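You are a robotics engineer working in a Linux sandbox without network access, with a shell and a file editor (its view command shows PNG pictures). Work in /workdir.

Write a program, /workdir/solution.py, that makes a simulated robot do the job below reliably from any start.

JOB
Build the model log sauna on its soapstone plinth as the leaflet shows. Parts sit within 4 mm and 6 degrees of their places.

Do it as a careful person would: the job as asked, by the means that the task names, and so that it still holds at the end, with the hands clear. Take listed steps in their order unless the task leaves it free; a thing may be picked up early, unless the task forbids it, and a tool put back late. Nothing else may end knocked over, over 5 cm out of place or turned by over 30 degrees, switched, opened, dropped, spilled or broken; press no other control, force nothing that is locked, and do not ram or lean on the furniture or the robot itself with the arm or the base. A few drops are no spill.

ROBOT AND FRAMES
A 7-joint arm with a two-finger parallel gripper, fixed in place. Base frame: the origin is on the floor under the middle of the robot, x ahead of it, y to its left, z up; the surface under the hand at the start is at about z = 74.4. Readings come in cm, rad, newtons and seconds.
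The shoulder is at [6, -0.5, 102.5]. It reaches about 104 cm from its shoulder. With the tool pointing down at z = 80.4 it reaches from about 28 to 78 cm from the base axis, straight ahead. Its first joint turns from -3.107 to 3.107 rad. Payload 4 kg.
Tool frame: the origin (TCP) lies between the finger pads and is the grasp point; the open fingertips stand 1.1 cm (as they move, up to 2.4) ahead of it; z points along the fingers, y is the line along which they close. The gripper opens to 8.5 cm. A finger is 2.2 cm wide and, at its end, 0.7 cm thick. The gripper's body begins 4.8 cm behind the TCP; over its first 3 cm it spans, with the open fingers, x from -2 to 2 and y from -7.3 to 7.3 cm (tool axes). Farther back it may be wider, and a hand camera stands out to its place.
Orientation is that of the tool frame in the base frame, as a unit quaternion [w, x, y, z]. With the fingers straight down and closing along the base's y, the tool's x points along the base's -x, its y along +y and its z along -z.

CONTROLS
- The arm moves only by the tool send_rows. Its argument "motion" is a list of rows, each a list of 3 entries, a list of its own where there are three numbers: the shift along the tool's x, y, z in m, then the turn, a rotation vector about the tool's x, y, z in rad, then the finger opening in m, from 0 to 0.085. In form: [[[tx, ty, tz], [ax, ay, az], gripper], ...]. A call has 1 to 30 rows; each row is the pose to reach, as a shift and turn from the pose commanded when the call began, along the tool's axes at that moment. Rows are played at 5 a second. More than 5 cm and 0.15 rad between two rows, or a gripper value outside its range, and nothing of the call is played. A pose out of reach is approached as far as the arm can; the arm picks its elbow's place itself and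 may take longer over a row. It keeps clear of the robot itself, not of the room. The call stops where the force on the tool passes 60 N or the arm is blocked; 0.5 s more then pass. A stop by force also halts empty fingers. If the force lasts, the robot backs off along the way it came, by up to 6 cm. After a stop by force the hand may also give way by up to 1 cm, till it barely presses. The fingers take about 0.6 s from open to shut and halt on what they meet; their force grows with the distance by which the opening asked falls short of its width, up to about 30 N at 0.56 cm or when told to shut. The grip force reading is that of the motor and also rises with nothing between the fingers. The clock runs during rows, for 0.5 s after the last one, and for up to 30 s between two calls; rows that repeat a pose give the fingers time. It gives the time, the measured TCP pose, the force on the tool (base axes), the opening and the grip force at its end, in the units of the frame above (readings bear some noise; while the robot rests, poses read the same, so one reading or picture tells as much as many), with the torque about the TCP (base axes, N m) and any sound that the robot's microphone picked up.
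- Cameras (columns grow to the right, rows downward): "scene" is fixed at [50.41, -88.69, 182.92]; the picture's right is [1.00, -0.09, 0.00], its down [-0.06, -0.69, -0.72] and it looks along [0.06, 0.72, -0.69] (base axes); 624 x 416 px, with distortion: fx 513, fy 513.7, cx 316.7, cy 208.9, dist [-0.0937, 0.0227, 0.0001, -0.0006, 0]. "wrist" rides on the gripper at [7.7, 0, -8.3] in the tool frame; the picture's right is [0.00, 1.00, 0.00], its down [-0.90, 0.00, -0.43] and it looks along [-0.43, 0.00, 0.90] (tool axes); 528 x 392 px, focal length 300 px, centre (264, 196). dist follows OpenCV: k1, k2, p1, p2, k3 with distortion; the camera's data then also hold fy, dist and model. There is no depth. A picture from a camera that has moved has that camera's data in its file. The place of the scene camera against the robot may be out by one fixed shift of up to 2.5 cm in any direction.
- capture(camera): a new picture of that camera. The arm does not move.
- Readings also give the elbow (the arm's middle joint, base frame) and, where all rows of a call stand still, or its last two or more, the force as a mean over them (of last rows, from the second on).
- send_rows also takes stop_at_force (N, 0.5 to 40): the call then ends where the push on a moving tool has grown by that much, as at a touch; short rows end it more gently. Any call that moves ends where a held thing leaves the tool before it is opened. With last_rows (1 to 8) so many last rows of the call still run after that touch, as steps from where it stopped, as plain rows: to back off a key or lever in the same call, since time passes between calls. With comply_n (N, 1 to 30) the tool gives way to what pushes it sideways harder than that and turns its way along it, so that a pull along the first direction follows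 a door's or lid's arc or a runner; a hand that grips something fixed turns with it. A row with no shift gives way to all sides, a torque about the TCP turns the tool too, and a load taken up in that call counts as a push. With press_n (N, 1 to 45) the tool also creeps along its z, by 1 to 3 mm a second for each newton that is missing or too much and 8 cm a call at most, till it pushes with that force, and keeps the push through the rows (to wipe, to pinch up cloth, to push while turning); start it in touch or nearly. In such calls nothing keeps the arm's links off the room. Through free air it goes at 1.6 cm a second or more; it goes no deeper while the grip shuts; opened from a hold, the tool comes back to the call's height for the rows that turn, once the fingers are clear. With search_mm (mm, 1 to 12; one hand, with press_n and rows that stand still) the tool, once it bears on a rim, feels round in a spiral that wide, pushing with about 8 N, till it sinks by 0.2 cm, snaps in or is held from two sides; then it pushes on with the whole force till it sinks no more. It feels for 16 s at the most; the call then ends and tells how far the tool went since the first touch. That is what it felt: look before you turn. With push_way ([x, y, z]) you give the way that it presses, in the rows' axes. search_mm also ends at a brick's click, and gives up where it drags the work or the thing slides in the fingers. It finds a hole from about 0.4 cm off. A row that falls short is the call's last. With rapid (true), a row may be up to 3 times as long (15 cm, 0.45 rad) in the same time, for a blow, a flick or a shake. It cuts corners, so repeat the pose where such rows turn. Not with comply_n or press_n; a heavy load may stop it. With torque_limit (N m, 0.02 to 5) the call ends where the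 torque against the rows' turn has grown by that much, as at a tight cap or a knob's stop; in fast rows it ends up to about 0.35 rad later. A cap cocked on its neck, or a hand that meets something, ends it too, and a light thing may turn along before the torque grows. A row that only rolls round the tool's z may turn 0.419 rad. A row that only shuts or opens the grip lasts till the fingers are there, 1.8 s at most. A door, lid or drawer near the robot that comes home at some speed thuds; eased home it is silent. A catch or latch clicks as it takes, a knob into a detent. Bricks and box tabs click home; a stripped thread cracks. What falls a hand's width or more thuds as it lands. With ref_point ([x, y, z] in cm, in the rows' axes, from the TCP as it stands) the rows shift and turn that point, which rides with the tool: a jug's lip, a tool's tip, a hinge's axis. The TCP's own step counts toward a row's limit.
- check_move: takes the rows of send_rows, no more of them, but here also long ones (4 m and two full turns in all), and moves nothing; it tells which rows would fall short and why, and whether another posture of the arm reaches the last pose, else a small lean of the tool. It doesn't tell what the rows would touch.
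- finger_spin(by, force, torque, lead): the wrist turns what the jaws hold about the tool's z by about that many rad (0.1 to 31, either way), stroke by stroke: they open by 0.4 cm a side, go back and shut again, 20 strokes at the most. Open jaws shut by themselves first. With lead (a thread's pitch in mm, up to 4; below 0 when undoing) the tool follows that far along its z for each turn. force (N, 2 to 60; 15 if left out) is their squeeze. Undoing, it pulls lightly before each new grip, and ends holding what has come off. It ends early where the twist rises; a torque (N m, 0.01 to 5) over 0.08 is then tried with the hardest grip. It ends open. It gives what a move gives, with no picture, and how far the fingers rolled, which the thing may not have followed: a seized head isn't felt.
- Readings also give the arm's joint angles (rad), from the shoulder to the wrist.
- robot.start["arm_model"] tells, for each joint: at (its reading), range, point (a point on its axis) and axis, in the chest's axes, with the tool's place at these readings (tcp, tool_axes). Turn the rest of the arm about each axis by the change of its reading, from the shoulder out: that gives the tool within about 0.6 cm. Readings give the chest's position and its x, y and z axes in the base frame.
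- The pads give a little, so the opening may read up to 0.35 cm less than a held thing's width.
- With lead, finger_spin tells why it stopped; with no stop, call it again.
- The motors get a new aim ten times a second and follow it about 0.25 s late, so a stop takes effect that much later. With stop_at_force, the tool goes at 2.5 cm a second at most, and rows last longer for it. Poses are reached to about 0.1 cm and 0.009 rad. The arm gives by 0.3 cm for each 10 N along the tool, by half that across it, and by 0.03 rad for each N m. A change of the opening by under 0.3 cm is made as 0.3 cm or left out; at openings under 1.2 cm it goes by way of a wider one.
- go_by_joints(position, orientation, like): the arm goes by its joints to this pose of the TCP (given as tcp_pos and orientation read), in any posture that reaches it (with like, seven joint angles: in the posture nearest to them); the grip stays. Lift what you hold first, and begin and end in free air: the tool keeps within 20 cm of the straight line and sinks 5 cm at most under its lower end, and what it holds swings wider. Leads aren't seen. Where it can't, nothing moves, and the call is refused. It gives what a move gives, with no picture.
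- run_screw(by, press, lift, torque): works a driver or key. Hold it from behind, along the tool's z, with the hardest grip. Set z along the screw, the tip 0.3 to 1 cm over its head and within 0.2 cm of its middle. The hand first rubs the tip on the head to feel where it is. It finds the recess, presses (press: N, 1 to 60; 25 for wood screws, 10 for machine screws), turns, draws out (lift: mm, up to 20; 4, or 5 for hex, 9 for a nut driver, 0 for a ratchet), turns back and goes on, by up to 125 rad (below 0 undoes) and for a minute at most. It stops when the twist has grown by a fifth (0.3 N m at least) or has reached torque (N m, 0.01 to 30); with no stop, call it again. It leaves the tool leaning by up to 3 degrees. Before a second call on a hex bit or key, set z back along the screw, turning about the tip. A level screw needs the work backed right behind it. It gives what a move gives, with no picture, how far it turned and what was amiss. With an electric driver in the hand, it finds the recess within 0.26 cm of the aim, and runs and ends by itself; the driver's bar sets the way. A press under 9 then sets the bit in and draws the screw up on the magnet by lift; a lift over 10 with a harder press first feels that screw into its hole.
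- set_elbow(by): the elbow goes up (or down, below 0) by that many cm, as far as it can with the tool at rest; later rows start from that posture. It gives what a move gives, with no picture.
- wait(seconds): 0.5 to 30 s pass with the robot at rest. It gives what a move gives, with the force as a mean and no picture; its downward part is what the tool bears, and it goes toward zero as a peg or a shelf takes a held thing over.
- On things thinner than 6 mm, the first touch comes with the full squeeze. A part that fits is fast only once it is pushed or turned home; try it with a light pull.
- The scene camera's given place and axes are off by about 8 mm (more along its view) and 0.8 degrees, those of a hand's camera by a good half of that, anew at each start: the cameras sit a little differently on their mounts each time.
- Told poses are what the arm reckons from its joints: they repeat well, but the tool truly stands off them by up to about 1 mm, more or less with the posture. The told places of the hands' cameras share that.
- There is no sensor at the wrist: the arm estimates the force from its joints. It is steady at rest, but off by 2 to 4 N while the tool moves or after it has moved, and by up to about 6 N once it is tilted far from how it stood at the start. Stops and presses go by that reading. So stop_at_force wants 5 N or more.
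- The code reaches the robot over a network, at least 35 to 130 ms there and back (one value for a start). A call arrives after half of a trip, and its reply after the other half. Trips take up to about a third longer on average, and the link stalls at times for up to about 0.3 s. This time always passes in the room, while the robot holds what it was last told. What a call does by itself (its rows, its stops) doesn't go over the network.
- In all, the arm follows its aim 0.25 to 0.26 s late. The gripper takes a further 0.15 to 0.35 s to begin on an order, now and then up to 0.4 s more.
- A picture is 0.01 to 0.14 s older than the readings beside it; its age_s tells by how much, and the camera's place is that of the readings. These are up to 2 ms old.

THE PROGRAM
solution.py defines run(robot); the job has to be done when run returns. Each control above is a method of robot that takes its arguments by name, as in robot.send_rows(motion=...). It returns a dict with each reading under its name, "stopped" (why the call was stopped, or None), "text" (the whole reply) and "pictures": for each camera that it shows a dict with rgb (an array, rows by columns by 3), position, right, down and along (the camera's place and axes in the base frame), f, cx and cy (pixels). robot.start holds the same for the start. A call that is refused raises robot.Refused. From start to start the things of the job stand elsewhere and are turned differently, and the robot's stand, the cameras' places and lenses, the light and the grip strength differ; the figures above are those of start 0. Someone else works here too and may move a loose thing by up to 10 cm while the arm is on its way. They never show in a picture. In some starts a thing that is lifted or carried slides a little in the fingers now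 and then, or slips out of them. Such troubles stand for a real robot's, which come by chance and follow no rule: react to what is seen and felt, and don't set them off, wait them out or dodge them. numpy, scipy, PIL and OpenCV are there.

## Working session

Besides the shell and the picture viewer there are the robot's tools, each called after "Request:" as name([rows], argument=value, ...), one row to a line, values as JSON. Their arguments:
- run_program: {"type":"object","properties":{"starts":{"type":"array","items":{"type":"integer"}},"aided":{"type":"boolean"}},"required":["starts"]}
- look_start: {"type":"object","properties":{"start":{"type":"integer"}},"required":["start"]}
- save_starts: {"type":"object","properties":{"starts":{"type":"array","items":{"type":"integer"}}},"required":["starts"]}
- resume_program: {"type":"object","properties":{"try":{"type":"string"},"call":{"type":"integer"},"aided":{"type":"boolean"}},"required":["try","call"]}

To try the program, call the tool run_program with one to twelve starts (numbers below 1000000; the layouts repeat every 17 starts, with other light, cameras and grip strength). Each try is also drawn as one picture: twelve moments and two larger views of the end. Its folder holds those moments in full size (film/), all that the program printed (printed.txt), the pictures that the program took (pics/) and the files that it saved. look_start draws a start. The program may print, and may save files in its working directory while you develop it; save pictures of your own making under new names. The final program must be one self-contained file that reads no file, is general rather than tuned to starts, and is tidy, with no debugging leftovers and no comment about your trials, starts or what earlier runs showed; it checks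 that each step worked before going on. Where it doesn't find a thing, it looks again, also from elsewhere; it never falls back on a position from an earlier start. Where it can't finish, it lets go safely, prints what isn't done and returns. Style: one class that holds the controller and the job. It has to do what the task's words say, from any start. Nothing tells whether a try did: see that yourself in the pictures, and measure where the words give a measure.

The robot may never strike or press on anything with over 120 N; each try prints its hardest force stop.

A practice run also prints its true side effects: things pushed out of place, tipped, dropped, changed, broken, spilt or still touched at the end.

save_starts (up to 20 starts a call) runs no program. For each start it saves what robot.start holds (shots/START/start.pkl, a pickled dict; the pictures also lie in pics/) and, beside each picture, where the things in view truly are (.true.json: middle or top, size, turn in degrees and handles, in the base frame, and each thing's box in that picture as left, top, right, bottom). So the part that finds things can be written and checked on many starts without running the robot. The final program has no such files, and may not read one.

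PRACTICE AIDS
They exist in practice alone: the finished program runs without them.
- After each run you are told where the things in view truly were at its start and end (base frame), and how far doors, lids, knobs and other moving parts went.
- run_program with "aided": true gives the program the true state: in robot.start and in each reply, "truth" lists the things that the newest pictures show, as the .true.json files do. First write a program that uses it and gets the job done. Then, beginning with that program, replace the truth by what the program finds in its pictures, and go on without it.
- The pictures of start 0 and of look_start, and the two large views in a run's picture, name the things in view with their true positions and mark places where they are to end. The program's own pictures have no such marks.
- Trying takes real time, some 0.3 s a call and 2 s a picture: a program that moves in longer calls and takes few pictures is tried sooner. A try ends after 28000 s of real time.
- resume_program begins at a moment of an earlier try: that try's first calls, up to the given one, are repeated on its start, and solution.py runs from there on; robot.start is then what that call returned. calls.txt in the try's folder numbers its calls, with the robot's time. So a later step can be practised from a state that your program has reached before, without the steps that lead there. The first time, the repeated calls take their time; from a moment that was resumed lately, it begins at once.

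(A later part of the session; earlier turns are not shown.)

```bash
cd /workdir && cat src/a_core.py src/b_kit.py src/c_vision.py
```

```text
import functools
import itertools
from collections import Counter
from types import SimpleNamespace

import cv2
import numpy as np
from scipy import ndimage
from scipy.spatial import ConvexHull
from scipy.spatial.transform import Rotation

# ---------------------------------------------------------------- poses


def pose(at=(0, 0, 0), turn=(0, 0, 0)):
    """4 x 4 pose from a position and a rotation vector or matrix."""
    T = np.eye(4)
    T[:3, :3] = turn if np.ndim(turn) == 2 else cv2.Rodrigues(np.array(turn, float))[0]
    T[:3, 3] = at
    return T


def spin(axis, degrees):
    return pose(turn=np.eye(3)["xyz".index(axis)] * np.radians(degrees))


def inv(T):
    return pose(-T[:3, :3].T @ T[:3, 3], T[:3, :3].T)


def apply(T, points):
    return np.asarray(points, float) @ T[:3, :3].T + T[:3, 3]


def unit(vector):
    return np.asarray(vector, float) / np.linalg.norm(vector)


def raised(T, by):
    return pose((0, 0, by)) @ T


def rotvec(R):
    return Rotation.from_matrix(R[:3, :3]).as_rotvec()


def heading(T):
    return np.degrees(np.arctan2(T[1, 0], T[0, 0]))


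def apart(A, B):
    """Distance (cm) and angle (degrees) between two poses."""
    return np.linalg.norm(A[:3, 3] - B[:3, 3]), np.degrees(np.linalg.norm(rotvec(inv(A) @ B)))


def between(A, B, share):
    turn = pose(turn=rotvec(inv(A) @ B) * share)[:3, :3]
    return pose(A[:3, 3] + (B[:3, 3] - A[:3, 3]) * share, A[:3, :3] @ turn)


def slides(shifts, drops, swings):
    """Every combination of a shift along x, one along z and a turn about y (degrees): its amounts and its pose."""
    amounts = np.array(list(itertools.product(shifts, drops, swings)))
    poses = np.tile(np.eye(4), (len(amounts), 1, 1))
    poses[:, :3, :3] = Rotation.from_rotvec(np.radians(amounts[:, 2:]) * (0, 1, 0)).as_matrix()
    poses[:, [0, 2], 3] = amounts[:, :2]
    return amounts, poses


# ---------------------------------------------------------------- solids made of convex pieces


def box(x, y, z):
    """Corners of a box; each side is a (low, high) pair or a half width."""
    return np.array(list(itertools.product(*[s if np.ndim(s) else (-s, s) for s in (x, y, z)])), float)


def face_planes(pieces):
    """The planes of each piece, padded to one length with planes that exclude nothing."""
    sets = [np.unique(ConvexHull(v).equations.round(5) + 0.0, axis=0) for v in pieces]
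    planes = np.tile([0, 0, 0, -1e3], (len(sets), max(map(len, sets)), 1))
    for row, found in zip(planes, sets):
        row[:len(found)] = found
    return planes.astype(np.float32)


def plane_heights(planes, points):
    flat = planes.reshape(-1, 4)
    return (np.float32(points) @ flat[:, :3].T + flat[:, 3]).reshape(-1, *planes.shape[:2])


def distance(planes, points):
    """Lower bound on the distance of points from a solid, below 0 inside."""
    return plane_heights(planes, points).max(2).min(1)


def ray_entries(planes, eye, points):
    """For the rays eye -> point, the share of the way at which each piece is entered (inf: missed)."""
    start = plane_heights(planes, [eye])
    slope = plane_heights(planes, points) - start
    with np.errstate(divide="ignore", invalid="ignore"):
        cross = -start / slope
    enter = np.where(slope < 0, cross, 0).max(2)
    leave = np.where(slope >= 0, cross, np.inf).min(2)
    return np.where((enter < leave) & (leave > 0), enter, np.inf)


def creases(vertices):
    """The edges of a convex piece: two corner indices and the normals of the two faces."""
    hull = ConvexHull(vertices)
    for a, others in enumerate(hull.neighbors):
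        for b in others:
            if a < b and hull.equations[a, :3] @ hull.equations[b, :3] < 0.97:
                i, j = sorted(set(hull.simplices[a]) & set(hull.simplices[b]))
                yield i, j, hull.equations[a, :3], hull.equations[b, :3]


def edge_samples(pieces, planes, spacing=0.25):
    """Points on the edges that show on the outside of a solid: place, direction and the two faces' normals."""
    rows = []
    for v in pieces:
        for i, j, n1, n2 in creases(v):
            length = np.linalg.norm(v[j] - v[i])
            if length < 0.45:
                continue
            count = int(round(min(length, 2 * np.sqrt(length)) / spacing))
            share = (np.arange(count) + 0.75) / (count + 0.5)
            way = (v[j] - v[i]) / length
            at = v[i] + share[:, None] * (v[j] - v[i])
            bare, walled = [], []
            for n, other in ((n1, n2), (n2, n1)):
                out = other - n * (other @ n)
                out *= 0.03 / np.linalg.norm(out)
                bare.append(distance(planes, at + 0.02 * n - out) > 0)
                walled.append(distance(planes, at + 0.02 * n + out) < 0)
            shows = bare[0] & bare[1] | bare[0] & walled[0] | bare[1] & walled[1]
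            rows += [np.r_[p, way, n1, n2] for p in at[shows]]
    return np.array(rows)


def resting_poses(corners, middle, same):
    """The ways in which a shape can lie on a level top, upright first; its middle is over the origin."""
    rests, downs = [], []
    for plane in sorted(face_planes([corners])[0].astype(float), key=lambda p: p[2]):
        turn = Rotation.align_vectors([[0, 0, -1]], [plane[:3]])[0].as_matrix()
        T = pose((*-(turn @ middle)[:2], -plane[3]), turn)
        placed = apply(T, corners)
        foot = cv2.convexHull(np.float32(placed[placed[:, 2] < 0.03, :2]))
        steady = cv2.pointPolygonTest(foot, (0, 0), True) > 0.08 * apply(T, middle)[2]
        if steady and all(down @ S[:3, :3] @ plane[:3] < 0.98 for down in downs for S in same):
            rests.append(T)
            downs.append(plane[:3])
    return rests


def solid(pieces, colour=None, turns=2, flips=False):
    """A rigid shape. It looks the same after 1 / turns of a turn about z and, with flips, upside down."""
    planes = face_planes(pieces)
    corners = np.vstack(pieces)
    low, high = corners.min(0), corners.max(0)
    middle = (low + high) / 2
    wire = np.vstack([np.linspace(v[i], v[j], 2 + int(np.linalg.norm(v[j] - v[i]) / 0.6))
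                      for v in pieces for i, j, _, _ in creases(v)])
    shape = SimpleNamespace(pieces=pieces, planes=planes, corners=corners, low=low, high=high, middle=middle,
                            core=planes + np.float32([0, 0, 0, 0.004]), bounds=face_planes([box(*zip(low, high))]),
                            wire=np.unique(wire.round(3), axis=0), colour=colour)
    shape.same = [spin("z", 360 * k / turns) @ pose((0, 0, f * high[2])) @ spin("x", 180 * f)
                  for f in range(1 + flips) for k in range(turns)]
    if colour:
        shape.edges = edge_samples(pieces, planes)
        shape.rests = resting_poses(corners, middle, shape.same)
    return shape


def room_between(a, A, b, B, cap):
    """Free room between the solid a at A and the solid b at B, told up to cap; below 0 they overlap."""
    room = cap
    for first, second, T in ((a, b, inv(B) @ A), (b, a, inv(A) @ B)):
        points = apply(T, first.wire)
        near = points[((points > second.low - cap) & (points < second.high + cap)).all(1)]
        if len(near):
            room = min(room, float(distance(second.planes, near).min()))
    return room


# ---------------------------------------------------------------- the kit (cm; origin under a part's middle)

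FLOOR = 1.36                # top of the plinth's slab
WALL_X, WALL_Y = 6.8, 4.5   # the walls' middle planes, from the middle of the house
COURSE = 1.3                # rise from one layer of logs to the next
NOTCH = 0.98                # half the width of a notch
HEARTH = (2.8, 0.8)         # middle of the red frame that takes the stove
SOCKET_FLOOR = 6.87         # where the chimney stands, over the roof's eaves


def log_pieces(x0, x1, notches, half=False):
    """A chamfered log with notches above and below, or the upper half of one."""
    top = 1.28 if half else 2.52
    cuts = [x0] + [x + s * NOTCH for x in notches for s in (-1, 1)] + [x1]
    pieces = [box((x - NOTCH, x + NOTCH), 0.9, (0 if half else 0.6, top - 0.6)) for x in notches]
    for a, b in zip(cuts[::2], cuts[1::2]):
        pieces.append(np.vstack([box((a, b), 0.9, (0 if half else 0.29, top - 0.29)),
                                 box((a + 0.1, b - 0.1), 0.6, (top,) if half else (0, top))]))
    return pieces


def frame_pieces(outer, inner, z):
    return [box(outer, (inner, outer), z) * (1, s, 1) for s in (1, -1)] + \
           [box((inner, outer), inner, z) * (s, 1, 1) for s in (1, -1)]


def kit_shapes():
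    front = log_pieces(-9.5, -2.29, [-WALL_X], True) + log_pieces(2.29, 9.5, [WALL_X], True)
    plinth = [box(10.76, (-8.44, 7.95), (0, FLOOR)), box(1.75, (-8, -6.33), (FLOOR, FLOOR + 0.39))]
    plinth += [v + (0, WALL_Y, FLOOR) for v in log_pieces(-9.5, 9.5, [-WALL_X, WALL_X], True)]
    plinth += [v + (0, -WALL_Y, FLOOR) for v in front]
    plinth += [v + (*HEARTH, FLOOR) for v in frame_pieces(1.81, 1.52, (0, 0.6))]

    flange = np.vstack([box((1.6, 2.9), (0.98, 1.33), (0.4, 6.04)), box((1.6, 2.9), (1.1, 1.33), (0, 6.44))])
    door = [box(1.6, 0.6, (0, 6.42))] + [box((1.6, 2.2), 0.98, (0, 6.42)) * (s, 1, 1) for s in (1, -1)]
    door += [flange * (s, t, 1) for s in (1, -1) for t in (1, -1)]

    cuts = [-7, -WALL_Y - NOTCH, -WALL_Y + NOTCH, WALL_Y - NOTCH, WALL_Y + NOTCH, 7]
    gable = [np.vstack([box(7, 0.9, (0.6, 1.67)), box((0,), 0.9, (5.86,))])]
    gable += [np.vstack([box((a, b), 0.9, (0.29, 0.6)), box((a + 0.1, b - 0.1), 0.6, (0,))])
              for a, b in zip(cuts[::2], cuts[1::2])]

    slope = np.vstack([box(10, (7.91,), (0,)), box(10, (0,), (4.85,))])
    roof = [np.vstack([slope, slope + (0, 0.31, 0.52)]) * (1, s, 1) for s in (1, -1)]
    roof += [box(10, 0.78, (4.9, SOCKET_FLOOR)), box(1.48, 1.48, (4.3, SOCKET_FLOOR))]
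    roof += frame_pieces(1.48, 1.2, (SOCKET_FLOOR, 7.85))

    board = np.vstack([box(21.15, (-9.3, -9), (0.3,)), box(21.15, (5.85, 6.15), (26.3,))])
    return {
        "plinth": solid(plinth, "stone", turns=1),
        "leaflet": solid([board, box(21.15, (-9.1, 10.2), (0, 0.3))], "stone", turns=1),
        "long log": solid(log_pieces(-9.5, 9.5, [-WALL_X, WALL_X]), "wood", flips=True),
        "short log": solid(log_pieces(-7, 7, [-WALL_Y, WALL_Y]), "wood", flips=True),
        "stub log": solid(log_pieces(-3.6, 3.6, [0.9]), "wood", turns=1, flips=True),
        "gable": solid(gable, "wood"),
        "roof": solid(roof, "dark"),
        "door": solid(door, "paint"),
        "stove": solid([box(1.38, 1.38, (0, 3.29))], "dark", turns=4),
        "chimney": solid([box(1.08, 1.08, (0, 4)), box(1.33, 1.33, (4, 4.45))], "dark", turns=4),
    }


SHAPES = kit_shapes()


def thing_of(kind, T, shape=None):
    return SimpleNamespace(tag=object(), kind=kind, shape=shape or SHAPES[kind], pose=T)


def middle_of(thing):
    return apply(thing.pose, thing.shape.middle)


def turns_to_go(kind, T):
    """How often a part that lies so has to be turned over between the pads till it stands upright."""
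    rise = max((T @ same)[2, 2] for same in SHAPES[kind].same)
    if rise > 0.9:
        return 0
    return 1 if rise > -0.3 and any(axis[2] == 0 for axis in level_axes(kind, T)) else 2


def upright(thing):
    return any((thing.pose @ same)[2, 2] > 0.999 for same in thing.shape.same)


def leaflet_steps():
    """The leaflet's parts in its order: step number, kind, and pose on the plinth."""
    def layer(k):
        return FLOOR + COURSE * k - 1.26

    def ends(step, kind, k):
        return [(step, kind, pose((s * WALL_X, 0, layer(k))) @ spin("z", 90)) for s in (-1, 1)]

    def sides(step, k):
        return [(step, "stub log", pose((-5.9, -WALL_Y, layer(k))) @ spin("z", 180)),
                (step, "stub log", pose((5.9, -WALL_Y, layer(k)))),
                (step, "long log", pose((0, WALL_Y, layer(k))))]

    eaves = layer(7) + 5.86 - 4.85
    return [(2, "stove", pose((*HEARTH, FLOOR))), (2, "door", pose((0, -WALL_Y, FLOOR))),
            *ends(3, "short log", 1), *sides(4, 2), *ends(5, "short log", 3), *sides(6, 4),
            *ends(7, "short log", 5), *[(8, "long log", pose((0, s * WALL_Y, layer(6)))) for s in (1, -1)],
            *ends(9, "gable", 7), (10, "roof", pose((0, 0, eaves))),
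            (11, "chimney", pose((0, 0, eaves + SOCKET_FLOOR)))]


def pinches(kind):
    """Where the pads can hold a part: cost, point, closing axis, width, and how far the tips go past the point."""
    X, Y, Z = np.eye(3)
    if kind.endswith("log"):
        middles, ends = {"long log": ((0, -1.2, 1.2, -2.4, 2.4, -4.4, 4.4), (-8.7, 8.7)),
                         "short log": ((0, -1.1, 1.1, -2.1, 2.1), (-6.3, 6.3)), "stub log": ((-1.45,), (-2.9, 2.8))}[kind]
        spots = [(0.2 * abs(x), x) for x in middles] + [(4, x) for x in ends]
        across = [(cost, (x, 0, 1.26), axis, width, 0.85) for cost, x in spots for axis, width in ((Y, 1.8), (Z, 2.5))]
        return across + [(3, (0, 0, 1.26), X, 7.2, 0.6)] * (kind == "stub log")
    return {
        "gable": [(0.3 * abs(x), (x, 0, 4 - 0.5 * abs(x)), Y, 1.8, 1.2) for x in (0, -2.2, 2.2, -4.4, 4.4)]
        + [(2, (0, 0, 2.93), Z, 5.8, 0.85)],
        "door": [(0, (0, 0, 4.9), Y, 1.2, 1.1), (0, (0, 0, 4.4), X, 5.8, 1.3), (3, (0, 0, 3.21), Z, 6.4, 0.85)]
        + [(1.5, (x, 0, 4.8), Y, 2.66, 1.1) for x in (-2.25, 2.25)],
        "stove": [(0, (0, 0, 2.1), axis, 2.8, 1.05) for axis in (X, Y)],
        "chimney": [(0, (0, 0, 4.2), axis, 2.7, 1.6) for axis in (X, Y)],
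        "roof": [(0, (0, 0, 6.9), Y, 2.96, 1.3), (3, (0, 0, 7.6), X, 2.96, 0.3)]
        + [(4, (0, 6 * s, 1.53), 0.523 * s * Y + 0.852 * Z, 0.6, 1.3) for s in (1, -1)],
    }[kind]


def level_axes(kind, T):
    """The closing axes by which a part that lies so can be taken from above; those that can stand it up come first."""
    return sorted((axis for _, _, axis, _, _ in pinches(kind) if abs(T[2, :3] @ axis) < 0.5), key=lambda axis: axis[2])


def held_flat(grasp):
    """Whether the pads hold a gable by its foot and its peak, so that it can't be stood up."""
    return grasp.part.kind == "gable" and abs(grasp.hold[1, 2]) > 0.9


def way_in(y, T):
    """The way in which pads that close along y come to a part at T: from above or, lying level, from its own top."""
    up = T[:3, 2] if abs(y[2]) > 0.75 else np.array([0, 0, 1])
    return unit(y * (y @ up) - up)


# ---------------------------------------------------------------- the hand (cm, tool frame)

MOUNT = pose((7.7, 0, -8.28), np.array([[0, 1, 0], [-0.9027, 0, -0.4303], [-0.4303, 0, 0.9027]]).T)


def fingertip(gap):
    """How far the fingertips stand ahead of the TCP at this opening."""
    return 1.1 + 5.715 * (np.sqrt(1 - (gap / 11.43 - 0.103) ** 2) - 0.768)


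@functools.cache
def hand_shape(gap):
    """Pads, fingers and links (the pieces that the hand's camera sees), then body, camera and wrist."""
    y, z = gap / 2, fingertip(gap)
    pad = box(1.1, (y, y + 0.72), (z - 3.8, z))
    finger = np.vstack([box(0.8, (y + 0.6, y + 1.35), (z - 0.5,)), box(0.8, (y + 0.6, y + 1.6), (z - 2.4,)),
< truncated lines 345-497 >
...utline=(), edges=(3, 2, 2), axes=np.eye(3), mount=False):
    """Moves a thing till its model lies on the pictures: first its outline, then all its edges.

    outline and edges list how far (pixels) each round searches. With mount, the camera's seat on the hand
    is fitted too. Returns the share of the model's edges that the pictures bear out.
    """
    support, shown = 0.0, None
    for reach, rough in [(r, True) for r in outline] + [(r, False) for r in edges]:
        if shown is None:
            shown = [visible_edges(thing, view, others) for view in views]
        frame = pose(apply(thing.pose, thing.shape.middle), axes)
        rows = []
        for view, samples in zip(views, shown):
            samples = samples[samples[:, -1] != 0] if rough else samples
            if len(samples) > 3:
                at, across = edge_pixels(thing, view, samples)
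                offset, weight = find_edges(view, at, across, reach, samples[:, -1] if rough else None)
                seen = apply(inv(view.camera) @ thing.pose, samples[:, :3])
                pull = np.c_[across, -(across * seen[:, :2]).sum(1) / seen[:, 2]] * view.f / seen[:, 2:]
                back = inv(frame) @ view.camera
                local = pull @ back[:3, :3].T
                moves = np.c_[local, np.cross(apply(back, seen), local)][:, free]
                rows.append(np.c_[offset, weight, np.abs(samples[:, 3]) > 0.7, moves, -np.c_[pull, np.cross(seen, pull)] * mount])
        if not rows:
            return 0.0
        rows = np.vstack(rows)
        offset, weight, lengthwise, J = rows[:, 0], rows[:, 1], rows[:, 2] > 0, rows[:, 3:]
        damping = np.diag(np.where(np.r_[free, FREE] < 3, 10, 300))
        miss = offset
        for scale in np.geomspace(0.6 * reach, 0.8 if rough else 0.35, 8):
            trust = weight / (1 + (miss / scale) ** 2)
            step = np.linalg.solve(J.T @ (J * trust[:, None]) + damping, J.T @ (trust * offset))
            miss = offset - J @ step
        twist = np.eye(6)[:, free] @ step[:-6]
        thing.pose = frame @ pose(twist[:3], twist[3:]) @ inv(frame) @ thing.pose
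        for view in views:
            view.camera = view.camera @ pose(step[-6:-3], step[-3:])
        borne_out = (np.abs(miss) < (1.5 if rough else 0.75)) * np.minimum(4 * weight, 1)
        say = 1 / np.where(lengthwise, lengthwise.sum(), (~lengthwise).sum()).clip(15)
        support = borne_out @ say / (say.sum() + 0.05)
        if np.abs(J @ step).max() > 1.5:
            shown = None
    return support


def edge_field(view):
    """The edges of a picture as vectors at twice their normals' angle; faint and strong ones count nearly alike."""
    dx, dy = (cv2.Sobel(view.soft, -1, *order, scale=0.125) for order in ((1, 0), (0, 1)))
    field = np.dstack([(dx * dx - dy * dy).sum(2), 2 * (dx * dy).sum(2)])
    return field / (cv2.dilate(np.linalg.norm(field, axis=2), np.ones((5, 5)))[..., None] + 20)


def landmarks(thing, view, others):
    """Points on a thing (in its own frame) at which a view shows an edge, and the edge field there."""
    field = edge_field(view)
    row, column = np.nonzero(silhouette(view, thing.shape.pieces, thing.pose, 1) & (np.linalg.norm(field, axis=2) > 0.4))
    crosswise = field[row, column, 0] < 0.25
    chosen = np.hstack([np.flatnonzero(group)[::1 + group.sum() // most] for group, most in ((crosswise, 400), (~crosswise, 80))])
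    row, column = row[chosen], column[chosen]
    camera = inv(thing.pose) @ view.camera
    eye, rays = camera[:3, 3], np.c_[(np.c_[column, row] - view.centre) / view.f, np.ones(len(row))] @ camera[:3, :3].T
    depth = ray_entries(thing.shape.planes - np.float32([0, 0, 0, 0.05]), eye, eye + rays).min(1).clip(0, 100)
    points = eye + rays * depth[:, None]
    keep = (depth < 100) & in_sight(view, apply(thing.pose, points), others)
    return points[keep], field[row, column][keep]


def model_marks(thing, view, others):
    """Like landmarks, for the edges of a thing's model that run across the picture."""
    edges = visible_edges(thing, view, others)
    x, y = edge_pixels(thing, view, edges)[1].T
    return edges[abs(y) > 0.5, :3], np.c_[x * x - y * y, 2 * x * y][abs(y) > 0.5]


def likeness(points, marks, view, field, poses):
    """For each pose of a thing, how well a view's edge field repeats its landmarks (1: fully)."""
    if not len(points):
        return np.zeros(len(poses))
    seen = np.float32(inv(view.camera) @ poses)[:, :3] @ np.float32(np.c_[points, np.ones(len(points))].T)
    at = np.float32(seen[:, :2] / np.maximum(seen[:, 2:], 0.5) * view.f + view.centre[:, None])
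    found = cv2.remap(field, at[:, 0], at[:, 1], cv2.INTER_CUBIC)
    return found.reshape(len(poses), -1) @ marks.ravel() / (marks ** 2).sum()


def joined(things):
    """Things that stand together as one thing, in the frame of the first."""
    back = inv(things[0].pose)
    pieces = [apply(back @ t.pose, v) for t in things for v in t.shape.pieces]
    edges = [np.c_[apply(back @ t.pose, t.shape.edges[:, :3]), t.shape.edges[:, 3:6] @ (back @ t.pose)[:3, :3].T] for t in things]
    return thing_of(things[0].kind, things[0].pose, SimpleNamespace(**{**vars(things[0].shape), "pieces": pieces, "edges": np.vstack(edges)}))


def coverage(thing, views):
    """How much (square cm) of a thing's silhouettes falls on each colour class."""
    areas = np.zeros(6)
    for view in views:
        counts = np.bincount(view.labels[silhouette(view, thing.shape.pieces, thing.pose, -1)], minlength=6)
        areas += counts * (np.linalg.norm(thing.pose[:3, 3] - view.camera[:3, 3]) / view.f) ** 2
    areas[HIDDEN] = 1e-6
    return areas


def colours_match(thing, areas, least=0.5):
    """Whether hardly any of a thing's silhouette falls on the mat, and at least that share on its own colours."""
    return areas[MAT] < 0.1 * areas.sum() and areas[TINTS[thing.shape.colour]].sum() >= least * areas.sum()


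def best_views(views, point, count):
    """The views that show a point nearest and most squarely, and from different sides."""
    def cost(view):
        at, way = pixels(view, point), view.camera[:3, 3] - point
        off = np.linalg.norm(at - view.centre + (0, 40)) / view.f
        alike = sum(np.exp(-3 * np.linalg.norm(unit(way) - unit(v.camera[:3, 3] - point))) for v in chosen)
        return np.linalg.norm(way) * (1 + off ** 2) + 40 * pick(view.fingers, at) + 50 * alike

    chosen, left = [], [v for v in views if framed(v, pixels(v, point))]
    while left and len(chosen) < count:
        chosen.append(left.pop(int(np.argmin([cost(v) for v in left]))))
    return chosen


def table_votes(views, corner, size, height, screens=()):
    """For each cell of a level map, how many views see each colour class through it and past the screens."""
    votes = np.zeros((6, *size[::-1]), np.float32)
    for view in views:
        lens = np.array([[view.f, 0, view.centre[0]], [0, view.f, view.centre[1]], [0, 0, 1]])
        H = lens @ inv(view.camera)[:3] @ np.array([[CELL, 0, corner[0]], [0, CELL, corner[1]], [0, 0, height], [0, 0, 1]])
        labels = view.labels.copy()
        for thing in screens:
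            labels[silhouette(view, thing.shape.pieces, thing.pose, 4) & (labels != MAT)] = HIDDEN
        labels = cv2.warpPerspective(labels, H, size, flags=cv2.INTER_NEAREST | cv2.WARP_INVERSE_MAP)
        depth = H[2, 0] * np.arange(size[0]) + H[2, 1] * np.arange(size[1])[:, None] + H[2, 2]
        votes += labels * ((depth > 5) & (depth < 70)) == np.arange(6)[:, None, None]
    votes[HIDDEN] = 0
    return votes


def placement(blob, corner, shape, rest):
    """The level pose at which the footprint of a shape, resting so, best matches a patch of the map."""
    def match(angle):
        T = spin("z", angle) @ rest
        inside = filled((2 * half + 1,) * 2, [apply(T, shape.corners)[:, :2] / CELL + half])
        score = cv2.filter2D(patch, -1, np.float32(1.6 * inside - 0.6 * grown(inside, 3)) / inside.sum(),
                             borderType=cv2.BORDER_CONSTANT)
        _, best, _, at = cv2.minMaxLoc(score)
        return best, angle, pose((*(corner + CELL * np.array(at)), 0)) @ T

    patch = np.float32(blob)
    half = int(np.linalg.norm(apply(rest, shape.corners)[:, :2], axis=1).max() / CELL) + 4
    angle = max(map(match, range(0, 180, 6)))[1]
    score, _, T = max(map(match, angle + np.arange(-3, 3.1, 1.5)))
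    return score, T


def footprint(shape, T):
    return cv2.convexHull(np.float32(apply(T, shape.corners)[:, :2]))[:, 0]


def misfit(shape, A, B):
    """Distance (cm) and angle (degrees) between two poses of a shape, its symmetries allowed for."""
    middle = pose(shape.middle)
    return min((apart(A @ S @ middle, B @ middle) for S in shape.same), key=lambda gap: gap[1])


def headings(thing, step):
    """Copies of a thing, turned about its middle in steps of so many degrees; none looks like another."""
    middle, copies = pose(apply(thing.pose, thing.shape.middle)), []
    for turn in range(0, 360, step):
        T = middle @ spin("z", turn) @ inv(middle) @ thing.pose
        if all(misfit(thing.shape, T, other.pose)[1] > 1 for other in copies):
            copies.append(thing_of(thing.kind, T))
    return copies


def depth_map(view, things):
    """For each pixel, the depth at which its ray meets one of these things."""
    rows, columns = np.mgrid[1:view.size[1]:3, 1:view.size[0]:3]
    ahead = np.c_[(np.c_[columns.ravel(), rows.ravel()] - view.centre) / view.f, np.ones(rows.size)]
    depth = np.full(rows.size, 1e3)
    for thing in things:
        camera = inv(thing.pose) @ view.camera
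        eye, points = camera[:3, 3], apply(camera, ahead)
        hit = ray_entries(thing.shape.bounds, eye, points)[:, 0] < depth
        depth[hit] = np.minimum(depth[hit], ray_entries(thing.shape.planes, eye, points[hit]).min(1))
    return cv2.resize(depth.reshape(rows.shape), view.size, interpolation=cv2.INTER_NEAREST) * ~view.fingers


def stray_signs(view, things, colour):
    """What a view shows beyond the known things: how far each pixel is from a strange edge of each of
    eight directions, whether it speaks for a part of this colour, and the depth up to which one would show."""
    field = edge_field(view)
    strong, angle = np.linalg.norm(field, axis=2) > 0.55, np.arctan2(field[..., 1], field[..., 0])
    known = np.full(strong.shape, np.nan, np.float32)
    for thing in things:
        for at, (x, y) in zip(*edge_pixels(thing, view, visible_edges(thing, view, things))):
            cv2.line(known, *np.rint(at + np.outer((-2, 2), (y, -x))).astype(int).tolist(), 2 * np.arctan2(y, x), 3)
    strange = strong & ~(np.cos(angle - known) > 0.8) & ~view.fingers & ~grown(view.labels == MAT, -1)
    gaps = [cv2.distanceTransform(np.uint8(~strange | (np.cos(angle - k * np.pi / 4) < 0.8)), cv2.DIST_L2, 3) for k in range(8)]
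    alike = filled(view.size, [pixels(view, apply(t.pose, v)) for t in things if t.shape.colour in (colour, "stone") for v in t.shape.pieces])
    tint = np.where(grown(np.isin(view.labels, TINTS[colour]), 2), 0.5 * ~grown(alike, 4), -1.0)
    depth = depth_map(view, things)
    depth[[0, -1]] = depth[:, [0, -1]] = 0
    return np.dstack(gaps).ravel(), np.float32(tint).ravel(), np.float32(depth).ravel()


def stray_score(edges, poses, view, signs, blur):
    """For each pose, how well a part with these edge samples accounts for a view's stray signs."""
    gaps, tint, depth = signs
    seen = np.float32(inv(view.camera) @ poses)[:, :3]
    at, way, one, other = ((seen[..., :3].reshape(-1, 3) @ np.float32(edges[:, k:k + 3].T)).reshape(len(poses), 3, -1) for k in (0, 3, 6, 9))
    at += seen[..., 3:]
    x, y, z = at[:, 0] / at[:, 2].clip(1), at[:, 1] / at[:, 2].clip(1), at[:, 2]
    column, row = (np.int32(v * view.f + (c + 0.5)).clip(0, n - 1) for v, c, n in zip((x, y), view.centre.tolist(), view.size))
    cell = row * view.size[0] + column
    direction = np.int32(np.arctan2(way[:, 1] - y * way[:, 2], way[:, 0] - x * way[:, 2]) * (8 / np.pi) + 12.5) & 7
    shows = (z < depth[cell] + 0.4) & (((one * at).sum(1) < 0) | ((other * at).sum(1) < 0))
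    return (shows * (np.exp(-gaps[8 * cell + direction] / blur) - 0.2 + 0.4 * tint[cell])).mean(1)


def find_stray(kind, low, high, views, things):
    """Guesses at a part that lies anyhow, on or against other things, with its middle between two corners; best first."""
    def scores(poses, samples, blur):
        some = edges[dice.permutation(len(edges))[:samples]]
        return np.mean([stray_score(some, poses, view, sign, blur) for view, sign in zip(views, signs)], axis=0)

    def scattered(poses, count, shift):
        more = poses[np.arange(count) % len(poses)]
        moves = dice.normal(size=(count, 6)) * shift * dice.exponential(size=(count, 1))
        more[:, :3, :3] = more[:, :3, :3] @ Rotation.from_rotvec(1.5 * moves[:, 3:] / levers).as_matrix()
        more[:, :3, 3] += moves[:, :3]
        return np.vstack([poses, more])

    shape, dice = SHAPES[kind], np.random.default_rng()
    signs = [stray_signs(view, things, shape.colour) for view in views]
    edges = shape.edges - np.r_[shape.middle, np.zeros(9)]
    levers = np.linalg.norm((shape.high - shape.middle) * (1 - np.eye(3)), axis=1)
    guesses = []
    for _ in range(8):
        poses = np.tile(np.eye(4), (30000, 1, 1))
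        poses[:, :3, :3] = Rotation.from_quat(dice.normal(size=(len(poses), 4))).as_matrix()
        poses[:, :3, 3] = dice.uniform(low, high, (len(poses), 3))
        for keep, shift in zip(np.geomspace(600, 10, 12).astype(int), np.geomspace(1.2, 0.1, 12)):
            poses = scattered(poses[np.argsort(-scores(poses, 48, 2 + 10 * shift))[:keep]], 800 + 8 * keep, shift)
        thing = thing_of(kind, poses[0] @ pose(-shape.middle))
        support = fit(thing, views, things, FREE, edges=(5, 3, 2, 2))
        merit = support * scores((thing.pose @ pose(shape.middle))[None], len(edges), 2)[0]
        thing.merit = merit, support  #D
        if support > 0.42 and merit > 0.04 and colours_match(thing, coverage(thing, views), 0):
            guesses.append((merit, thing))
    return [thing for _, thing in sorted(guesses, key=lambda guess: -guess[0])]


def top_sign(kind, T, views, things):
    """How plainly a stove's stones or a door's window show where they would with the part at T."""
    if kind == "stove":
        normal, grid = T[:3, 2], (np.linspace(-0.7, 0.7, 5), np.linspace(-0.7, 0.7, 5), [3.3])
    else:
        normal, grid = T[:3, 1], (np.linspace(-0.4, 0.4, 4), (-0.61, 0.61), np.linspace(4.25, 5, 4))
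    points, signs = apply(T, list(itertools.product(*grid))), [0.08]
    for view in views:
        at = pixels(view, points[in_sight(view, points, things)])
        if len(at) > 12 and abs(unit(view.camera[:3, 3] - points[0]) @ normal) > 0.3:
            signs.append(pick(view.light, at).std() if kind == "stove" else np.isin(pick(view.labels, at), (MAT, DARK)).mean())
    return np.mean(signs)
```

```bash
cd /workdir && sed -n 195,228p src/b_kit.py; sed -n 1,130p src/c_vision.py
```

```text
def fingertip(gap):
    """How far the fingertips stand ahead of the TCP at this opening."""
    return 1.1 + 5.715 * (np.sqrt(1 - (gap / 11.43 - 0.103) ** 2) - 0.768)


@functools.cache
def hand_shape(gap):
    """Pads, fingers and links (the pieces that the hand's camera sees), then body, camera and wrist."""
    y, z = gap / 2, fingertip(gap)
    pad = box(1.1, (y, y + 0.72), (z - 3.8, z))
    finger = np.vstack([box(0.8, (y + 0.6, y + 1.35), (z - 0.5,)), box(0.8, (y + 0.6, y + 1.6), (z - 2.4,)),
                        box(0.8, (y + 0.6, y + 2.2), (z - 4,))])
    knuckle = np.vstack([box(1.95, (y + 0.1, y + 1.5), (z - 3.9,)), box(1.95, (0.4, 2.2), (-8,))])
    link = np.vstack([box(1.4, (y + 1, y + 3.4), (z - 4.2,)), box(1.4, (3.5, 7.3), (-8,))])
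    pieces = [v * (1, s, 1) for v in (pad, finger, knuckle, link) for s in (1, -1)]
    return solid(pieces + [box(2, 2.2, (-8, -4.6)), box(5.2, 4.6, (-14, -7.5)), box((3, 10.5), 4.6, (-14, -7.2)),
                           box((-7.5, 9), 4.8, (-20, -11.5)), box(4.8, 4.8, (-35, -20))])


FOREARM = solid([box((0, 40), 5, 5)])
TOUCH = 7                   # newtons at which a careful move stops
RELEASE = 0.7               # by how much the fingers open to let go
FIST = 1.2                  # the opening at which they push a part along
NUDGES = np.array(list(itertools.product(np.linspace(-0.36, 0.36, 19), np.linspace(-0.28, 0.28, 15), [0])))


def nudges(caught):
    """Sideways shifts for a part that has caught at these offsets, the likeliest to let it drop in first."""
    def within_play(offsets):
        return np.exp(-(np.abs(NUDGES - np.array(offsets)[:, None]).max(2) / 0.095) ** 4)

    belief = np.exp(-np.linalg.norm(NUDGES / (0.11, 0.08, 1), axis=1)) * (1 - 0.9 * within_play(caught)).prod(0)
    return NUDGES[np.argsort(-within_play(NUDGES) @ belief)]


# ---------------------------------------------------------------- pictures

HIDDEN, MAT, WOOD, RED, DARK, PALE = range(6)
TINTS = {"wood": [WOOD], "dark": [DARK, RED, PALE], "paint": [RED, PALE, DARK], "stone": [WOOD, RED, DARK, PALE]}
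FLAT, FREE = (0, 1, 5), (0, 1, 2, 3, 4, 5)      # shifts along and turns about x, y, z that a fit may make
CELL = 0.25                                     # of maps of the table
THREE_SIDES = ((-75, -10, 25), (0, 25, 27), (75, 0, 25))        # close views: side, lean and distance
ALL_SIDES = ((-150, 5, 25), (-85, -25, 25), (-75, 42, 28), (0, 25, 27), (75, 42, 28), (85, -25, 25), (150, 5, 25))


def read_picture(picture, gap):
    rgb = np.float32(picture["rgb"])
    axes = Rotation.from_matrix(np.array([picture["right"], picture["down"], picture["along"]]).T)
    told = pose(picture["position"], axes.as_matrix())
    red, green, blue = cv2.split(np.log(cv2.GaussianBlur(rgb, (0, 0), 0.9) + 8))
    return SimpleNamespace(told=told, camera=told, tool=told @ inv(MOUNT), gap=gap, size=rgb.shape[1::-1],
                           f=picture["f"], centre=np.array([picture["cx"], picture["cy"]]) - 0.5,
                           soft=cv2.GaussianBlur(16 * np.sqrt(rgb), (0, 0), 0.6), light=green,
                           hues=np.dstack([1.5 * green - red - 0.5 * blue, red - green, red - blue]))


def palette_of(views):
    """Greenness, warmth and yellowness of the mat and of grey things in this light, and the wood's yellowness."""
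    hues = np.vstack([v.hues[::3, ::3].reshape(-1, 3) for v in views])
    light = np.hstack([v.light[::3, ::3].ravel() for v in views])
    mat, grey = np.array([0.3, -0.2, 0]), np.zeros(3)
    for _ in range(3):
        greens = (hues[:, 0] > 0.7 * grey[0] + 0.3 * mat[0]) & (hues[:, 1] < grey[1] - 0.03) & (light < 5.1)
        mat = np.median(hues[greens], axis=0) if greens.any() else mat
        greys = (np.abs(hues[:, 0]) < 0.5 * mat[0]) & (np.abs(hues[:, 2]) < 0.25) & (light > 4.6) & (light < 5.5)
        grey = np.median(hues[greys], axis=0) if greys.mean() > 0.02 else grey
    yellows = [[0.7]]
    for view in views:
        classify(view, (mat - grey, grey, 0.7))
        cells = np.argwhere(grown(view.labels == MAT, -2))[:, ::-1]
        if len(cells):
            yellows.append(view.hues[(view.labels == WOOD) & (filled(view.size, [cells]) > 0), 2] - grey[2])
    return mat - grey, grey, np.clip(np.median(np.hstack(yellows)), 0.45, 1.1)


def classify(view, palette):
    mat, grey, timber = palette
    green, warm, yellow = cv2.split(view.hues - np.float32(grey))
    mat_like = (green > 0.5 * mat[0]) & (warm < mat[1] / 2 + 0.1)
    level = np.median(view.light[mat_like] if mat_like.any() else view.light)
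    mat_like &= view.light < min(level + 0.9, 5.35)
    wood = yellow > timber * np.maximum(0.3, 0.62 - 0.5 * (view.light - level))
    labels = np.select([mat_like, green < -0.3, wood, view.light < level + 0.12], [MAT, RED, WOOD, DARK], PALE)
    view.fingers = silhouette(view, hand_shape(round(view.gap, 1)).pieces[:8], view.tool, 3)
    view.labels = np.where(view.fingers, HIDDEN, labels).astype(np.uint8)
    view.matness = cv2.GaussianBlur(np.float32(mat_like), (0, 0), 1.0)


def pixels(view, points):
    seen = apply(inv(view.camera), points)
    return seen[..., :2] / np.maximum(seen[..., 2:], 0.5) * view.f + view.centre


def framed(view, at, margin=4):
    return ((at > margin) & (at < np.array(view.size) - 1 - margin)).all(-1)


def pick(image, at):
    column, row = np.moveaxis(np.rint(at).astype(int), -1, 0)
    return image[row.clip(0, image.shape[0] - 1), column.clip(0, image.shape[1] - 1)]


def grown(mask, by):
    disc = cv2.getStructuringElement(cv2.MORPH_ELLIPSE, (2 * abs(by) + 1,) * 2)
    return (cv2.dilate if by > 0 else cv2.erode)(np.uint8(mask), disc) > 0


def filled(size, polygons):
    mask = np.zeros(size[::-1], np.uint8)
    for corners in polygons:
        cv2.fillConvexPoly(mask, cv2.convexHull(np.int32(np.rint(corners * 8))), 1, shift=3)
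    return mask


def silhouette(view, pieces, T, grow=0):
    return grown(filled(view.size, [pixels(view, apply(T, v)) for v in pieces]), grow)


def in_sight(view, points, things):
    """Which points show in a view, hidden neither by the fingers nor by these things."""
    at = pixels(view, points)
    shows = framed(view, at) & ~pick(view.fingers, at)
    for thing in things:
        back = inv(thing.pose)
        eye, local = apply(back, view.camera[:3, 3]), apply(back, points)
        behind = shows & (ray_entries(thing.shape.bounds, eye, local)[:, 0] < 1)
        shows[behind] = ray_entries(thing.shape.core, eye, local[behind]).min(1) >= 0.999
    return shows


def visible_edges(thing, view, others):
    """The edge samples of a thing that show in a view; the last column is 1 or -1 on its outline."""
    edges = thing.shape.edges
    edges = edges[in_sight(view, apply(thing.pose, edges[:, :3]), [thing] + [t for t in others if t is not thing])]
    at, across = edge_pixels(thing, view, edges)
    own = silhouette(view, thing.shape.pieces, thing.pose)
    return np.c_[edges, 1.0 * pick(own, at - 1.6 * across) - pick(own, at + 1.6 * across)]


def edge_pixels(thing, view, edges):
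    at = pixels(view, apply(thing.pose, edges[:, :3]))
    along = pixels(view, apply(thing.pose, edges[:, :3] + 0.05 * edges[:, 3:6])) - at
    return at, along[:, ::-1] * (1, -1) / (np.linalg.norm(along, axis=1, keepdims=True) + 1e-9)


def find_edges(view, at, across, reach, outward=None):
    """Offsets (pixels) and weights of the nearest colour edges, or, with outward, of the rims of the mat."""
    steps = np.arange(-reach - 1, reach + 1.01, 0.5)
    along = across[:, None, None, ::-1] * (1, -1) * np.array([-1.3, 0, 1.3])[:, None]
    grid = np.float32(at[:, None, None] + across[:, None, None] * steps[:, None, None] + along).reshape(len(at), -1, 2)
    image = view.soft if outward is None else view.matness
    profile = cv2.remap(image, grid, None, cv2.INTER_CUBIC, borderMode=cv2.BORDER_REPLICATE)
    profile = profile.reshape(len(at), len(steps), 3, -1).mean(2)
    change = profile[:, 2:] - profile[:, :-2]
    slope = np.linalg.norm(change, axis=2) if outward is None else 60 * change[..., 0] * outward[:, None]
    before, here, after, steps = slope[:, :-2], slope[:, 1:-1], slope[:, 2:], steps[2:-2]
    merit = np.where((here >= before) & (here > after), here.clip(0, 25) * np.exp(-(steps / reach) ** 2), 0)
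    best = np.arange(len(at)), merit.argmax(1)
    bend = np.minimum(before[best] - 2 * here[best] + after[best], -1e-6)
    weight = ((here[best] - 3) / 12).clip(0, 1) * (merit[best] > 0)
    return np.where(weight > 0, steps[best[1]] + 0.25 * (before[best] - after[best]) / bend, 0), weight
```

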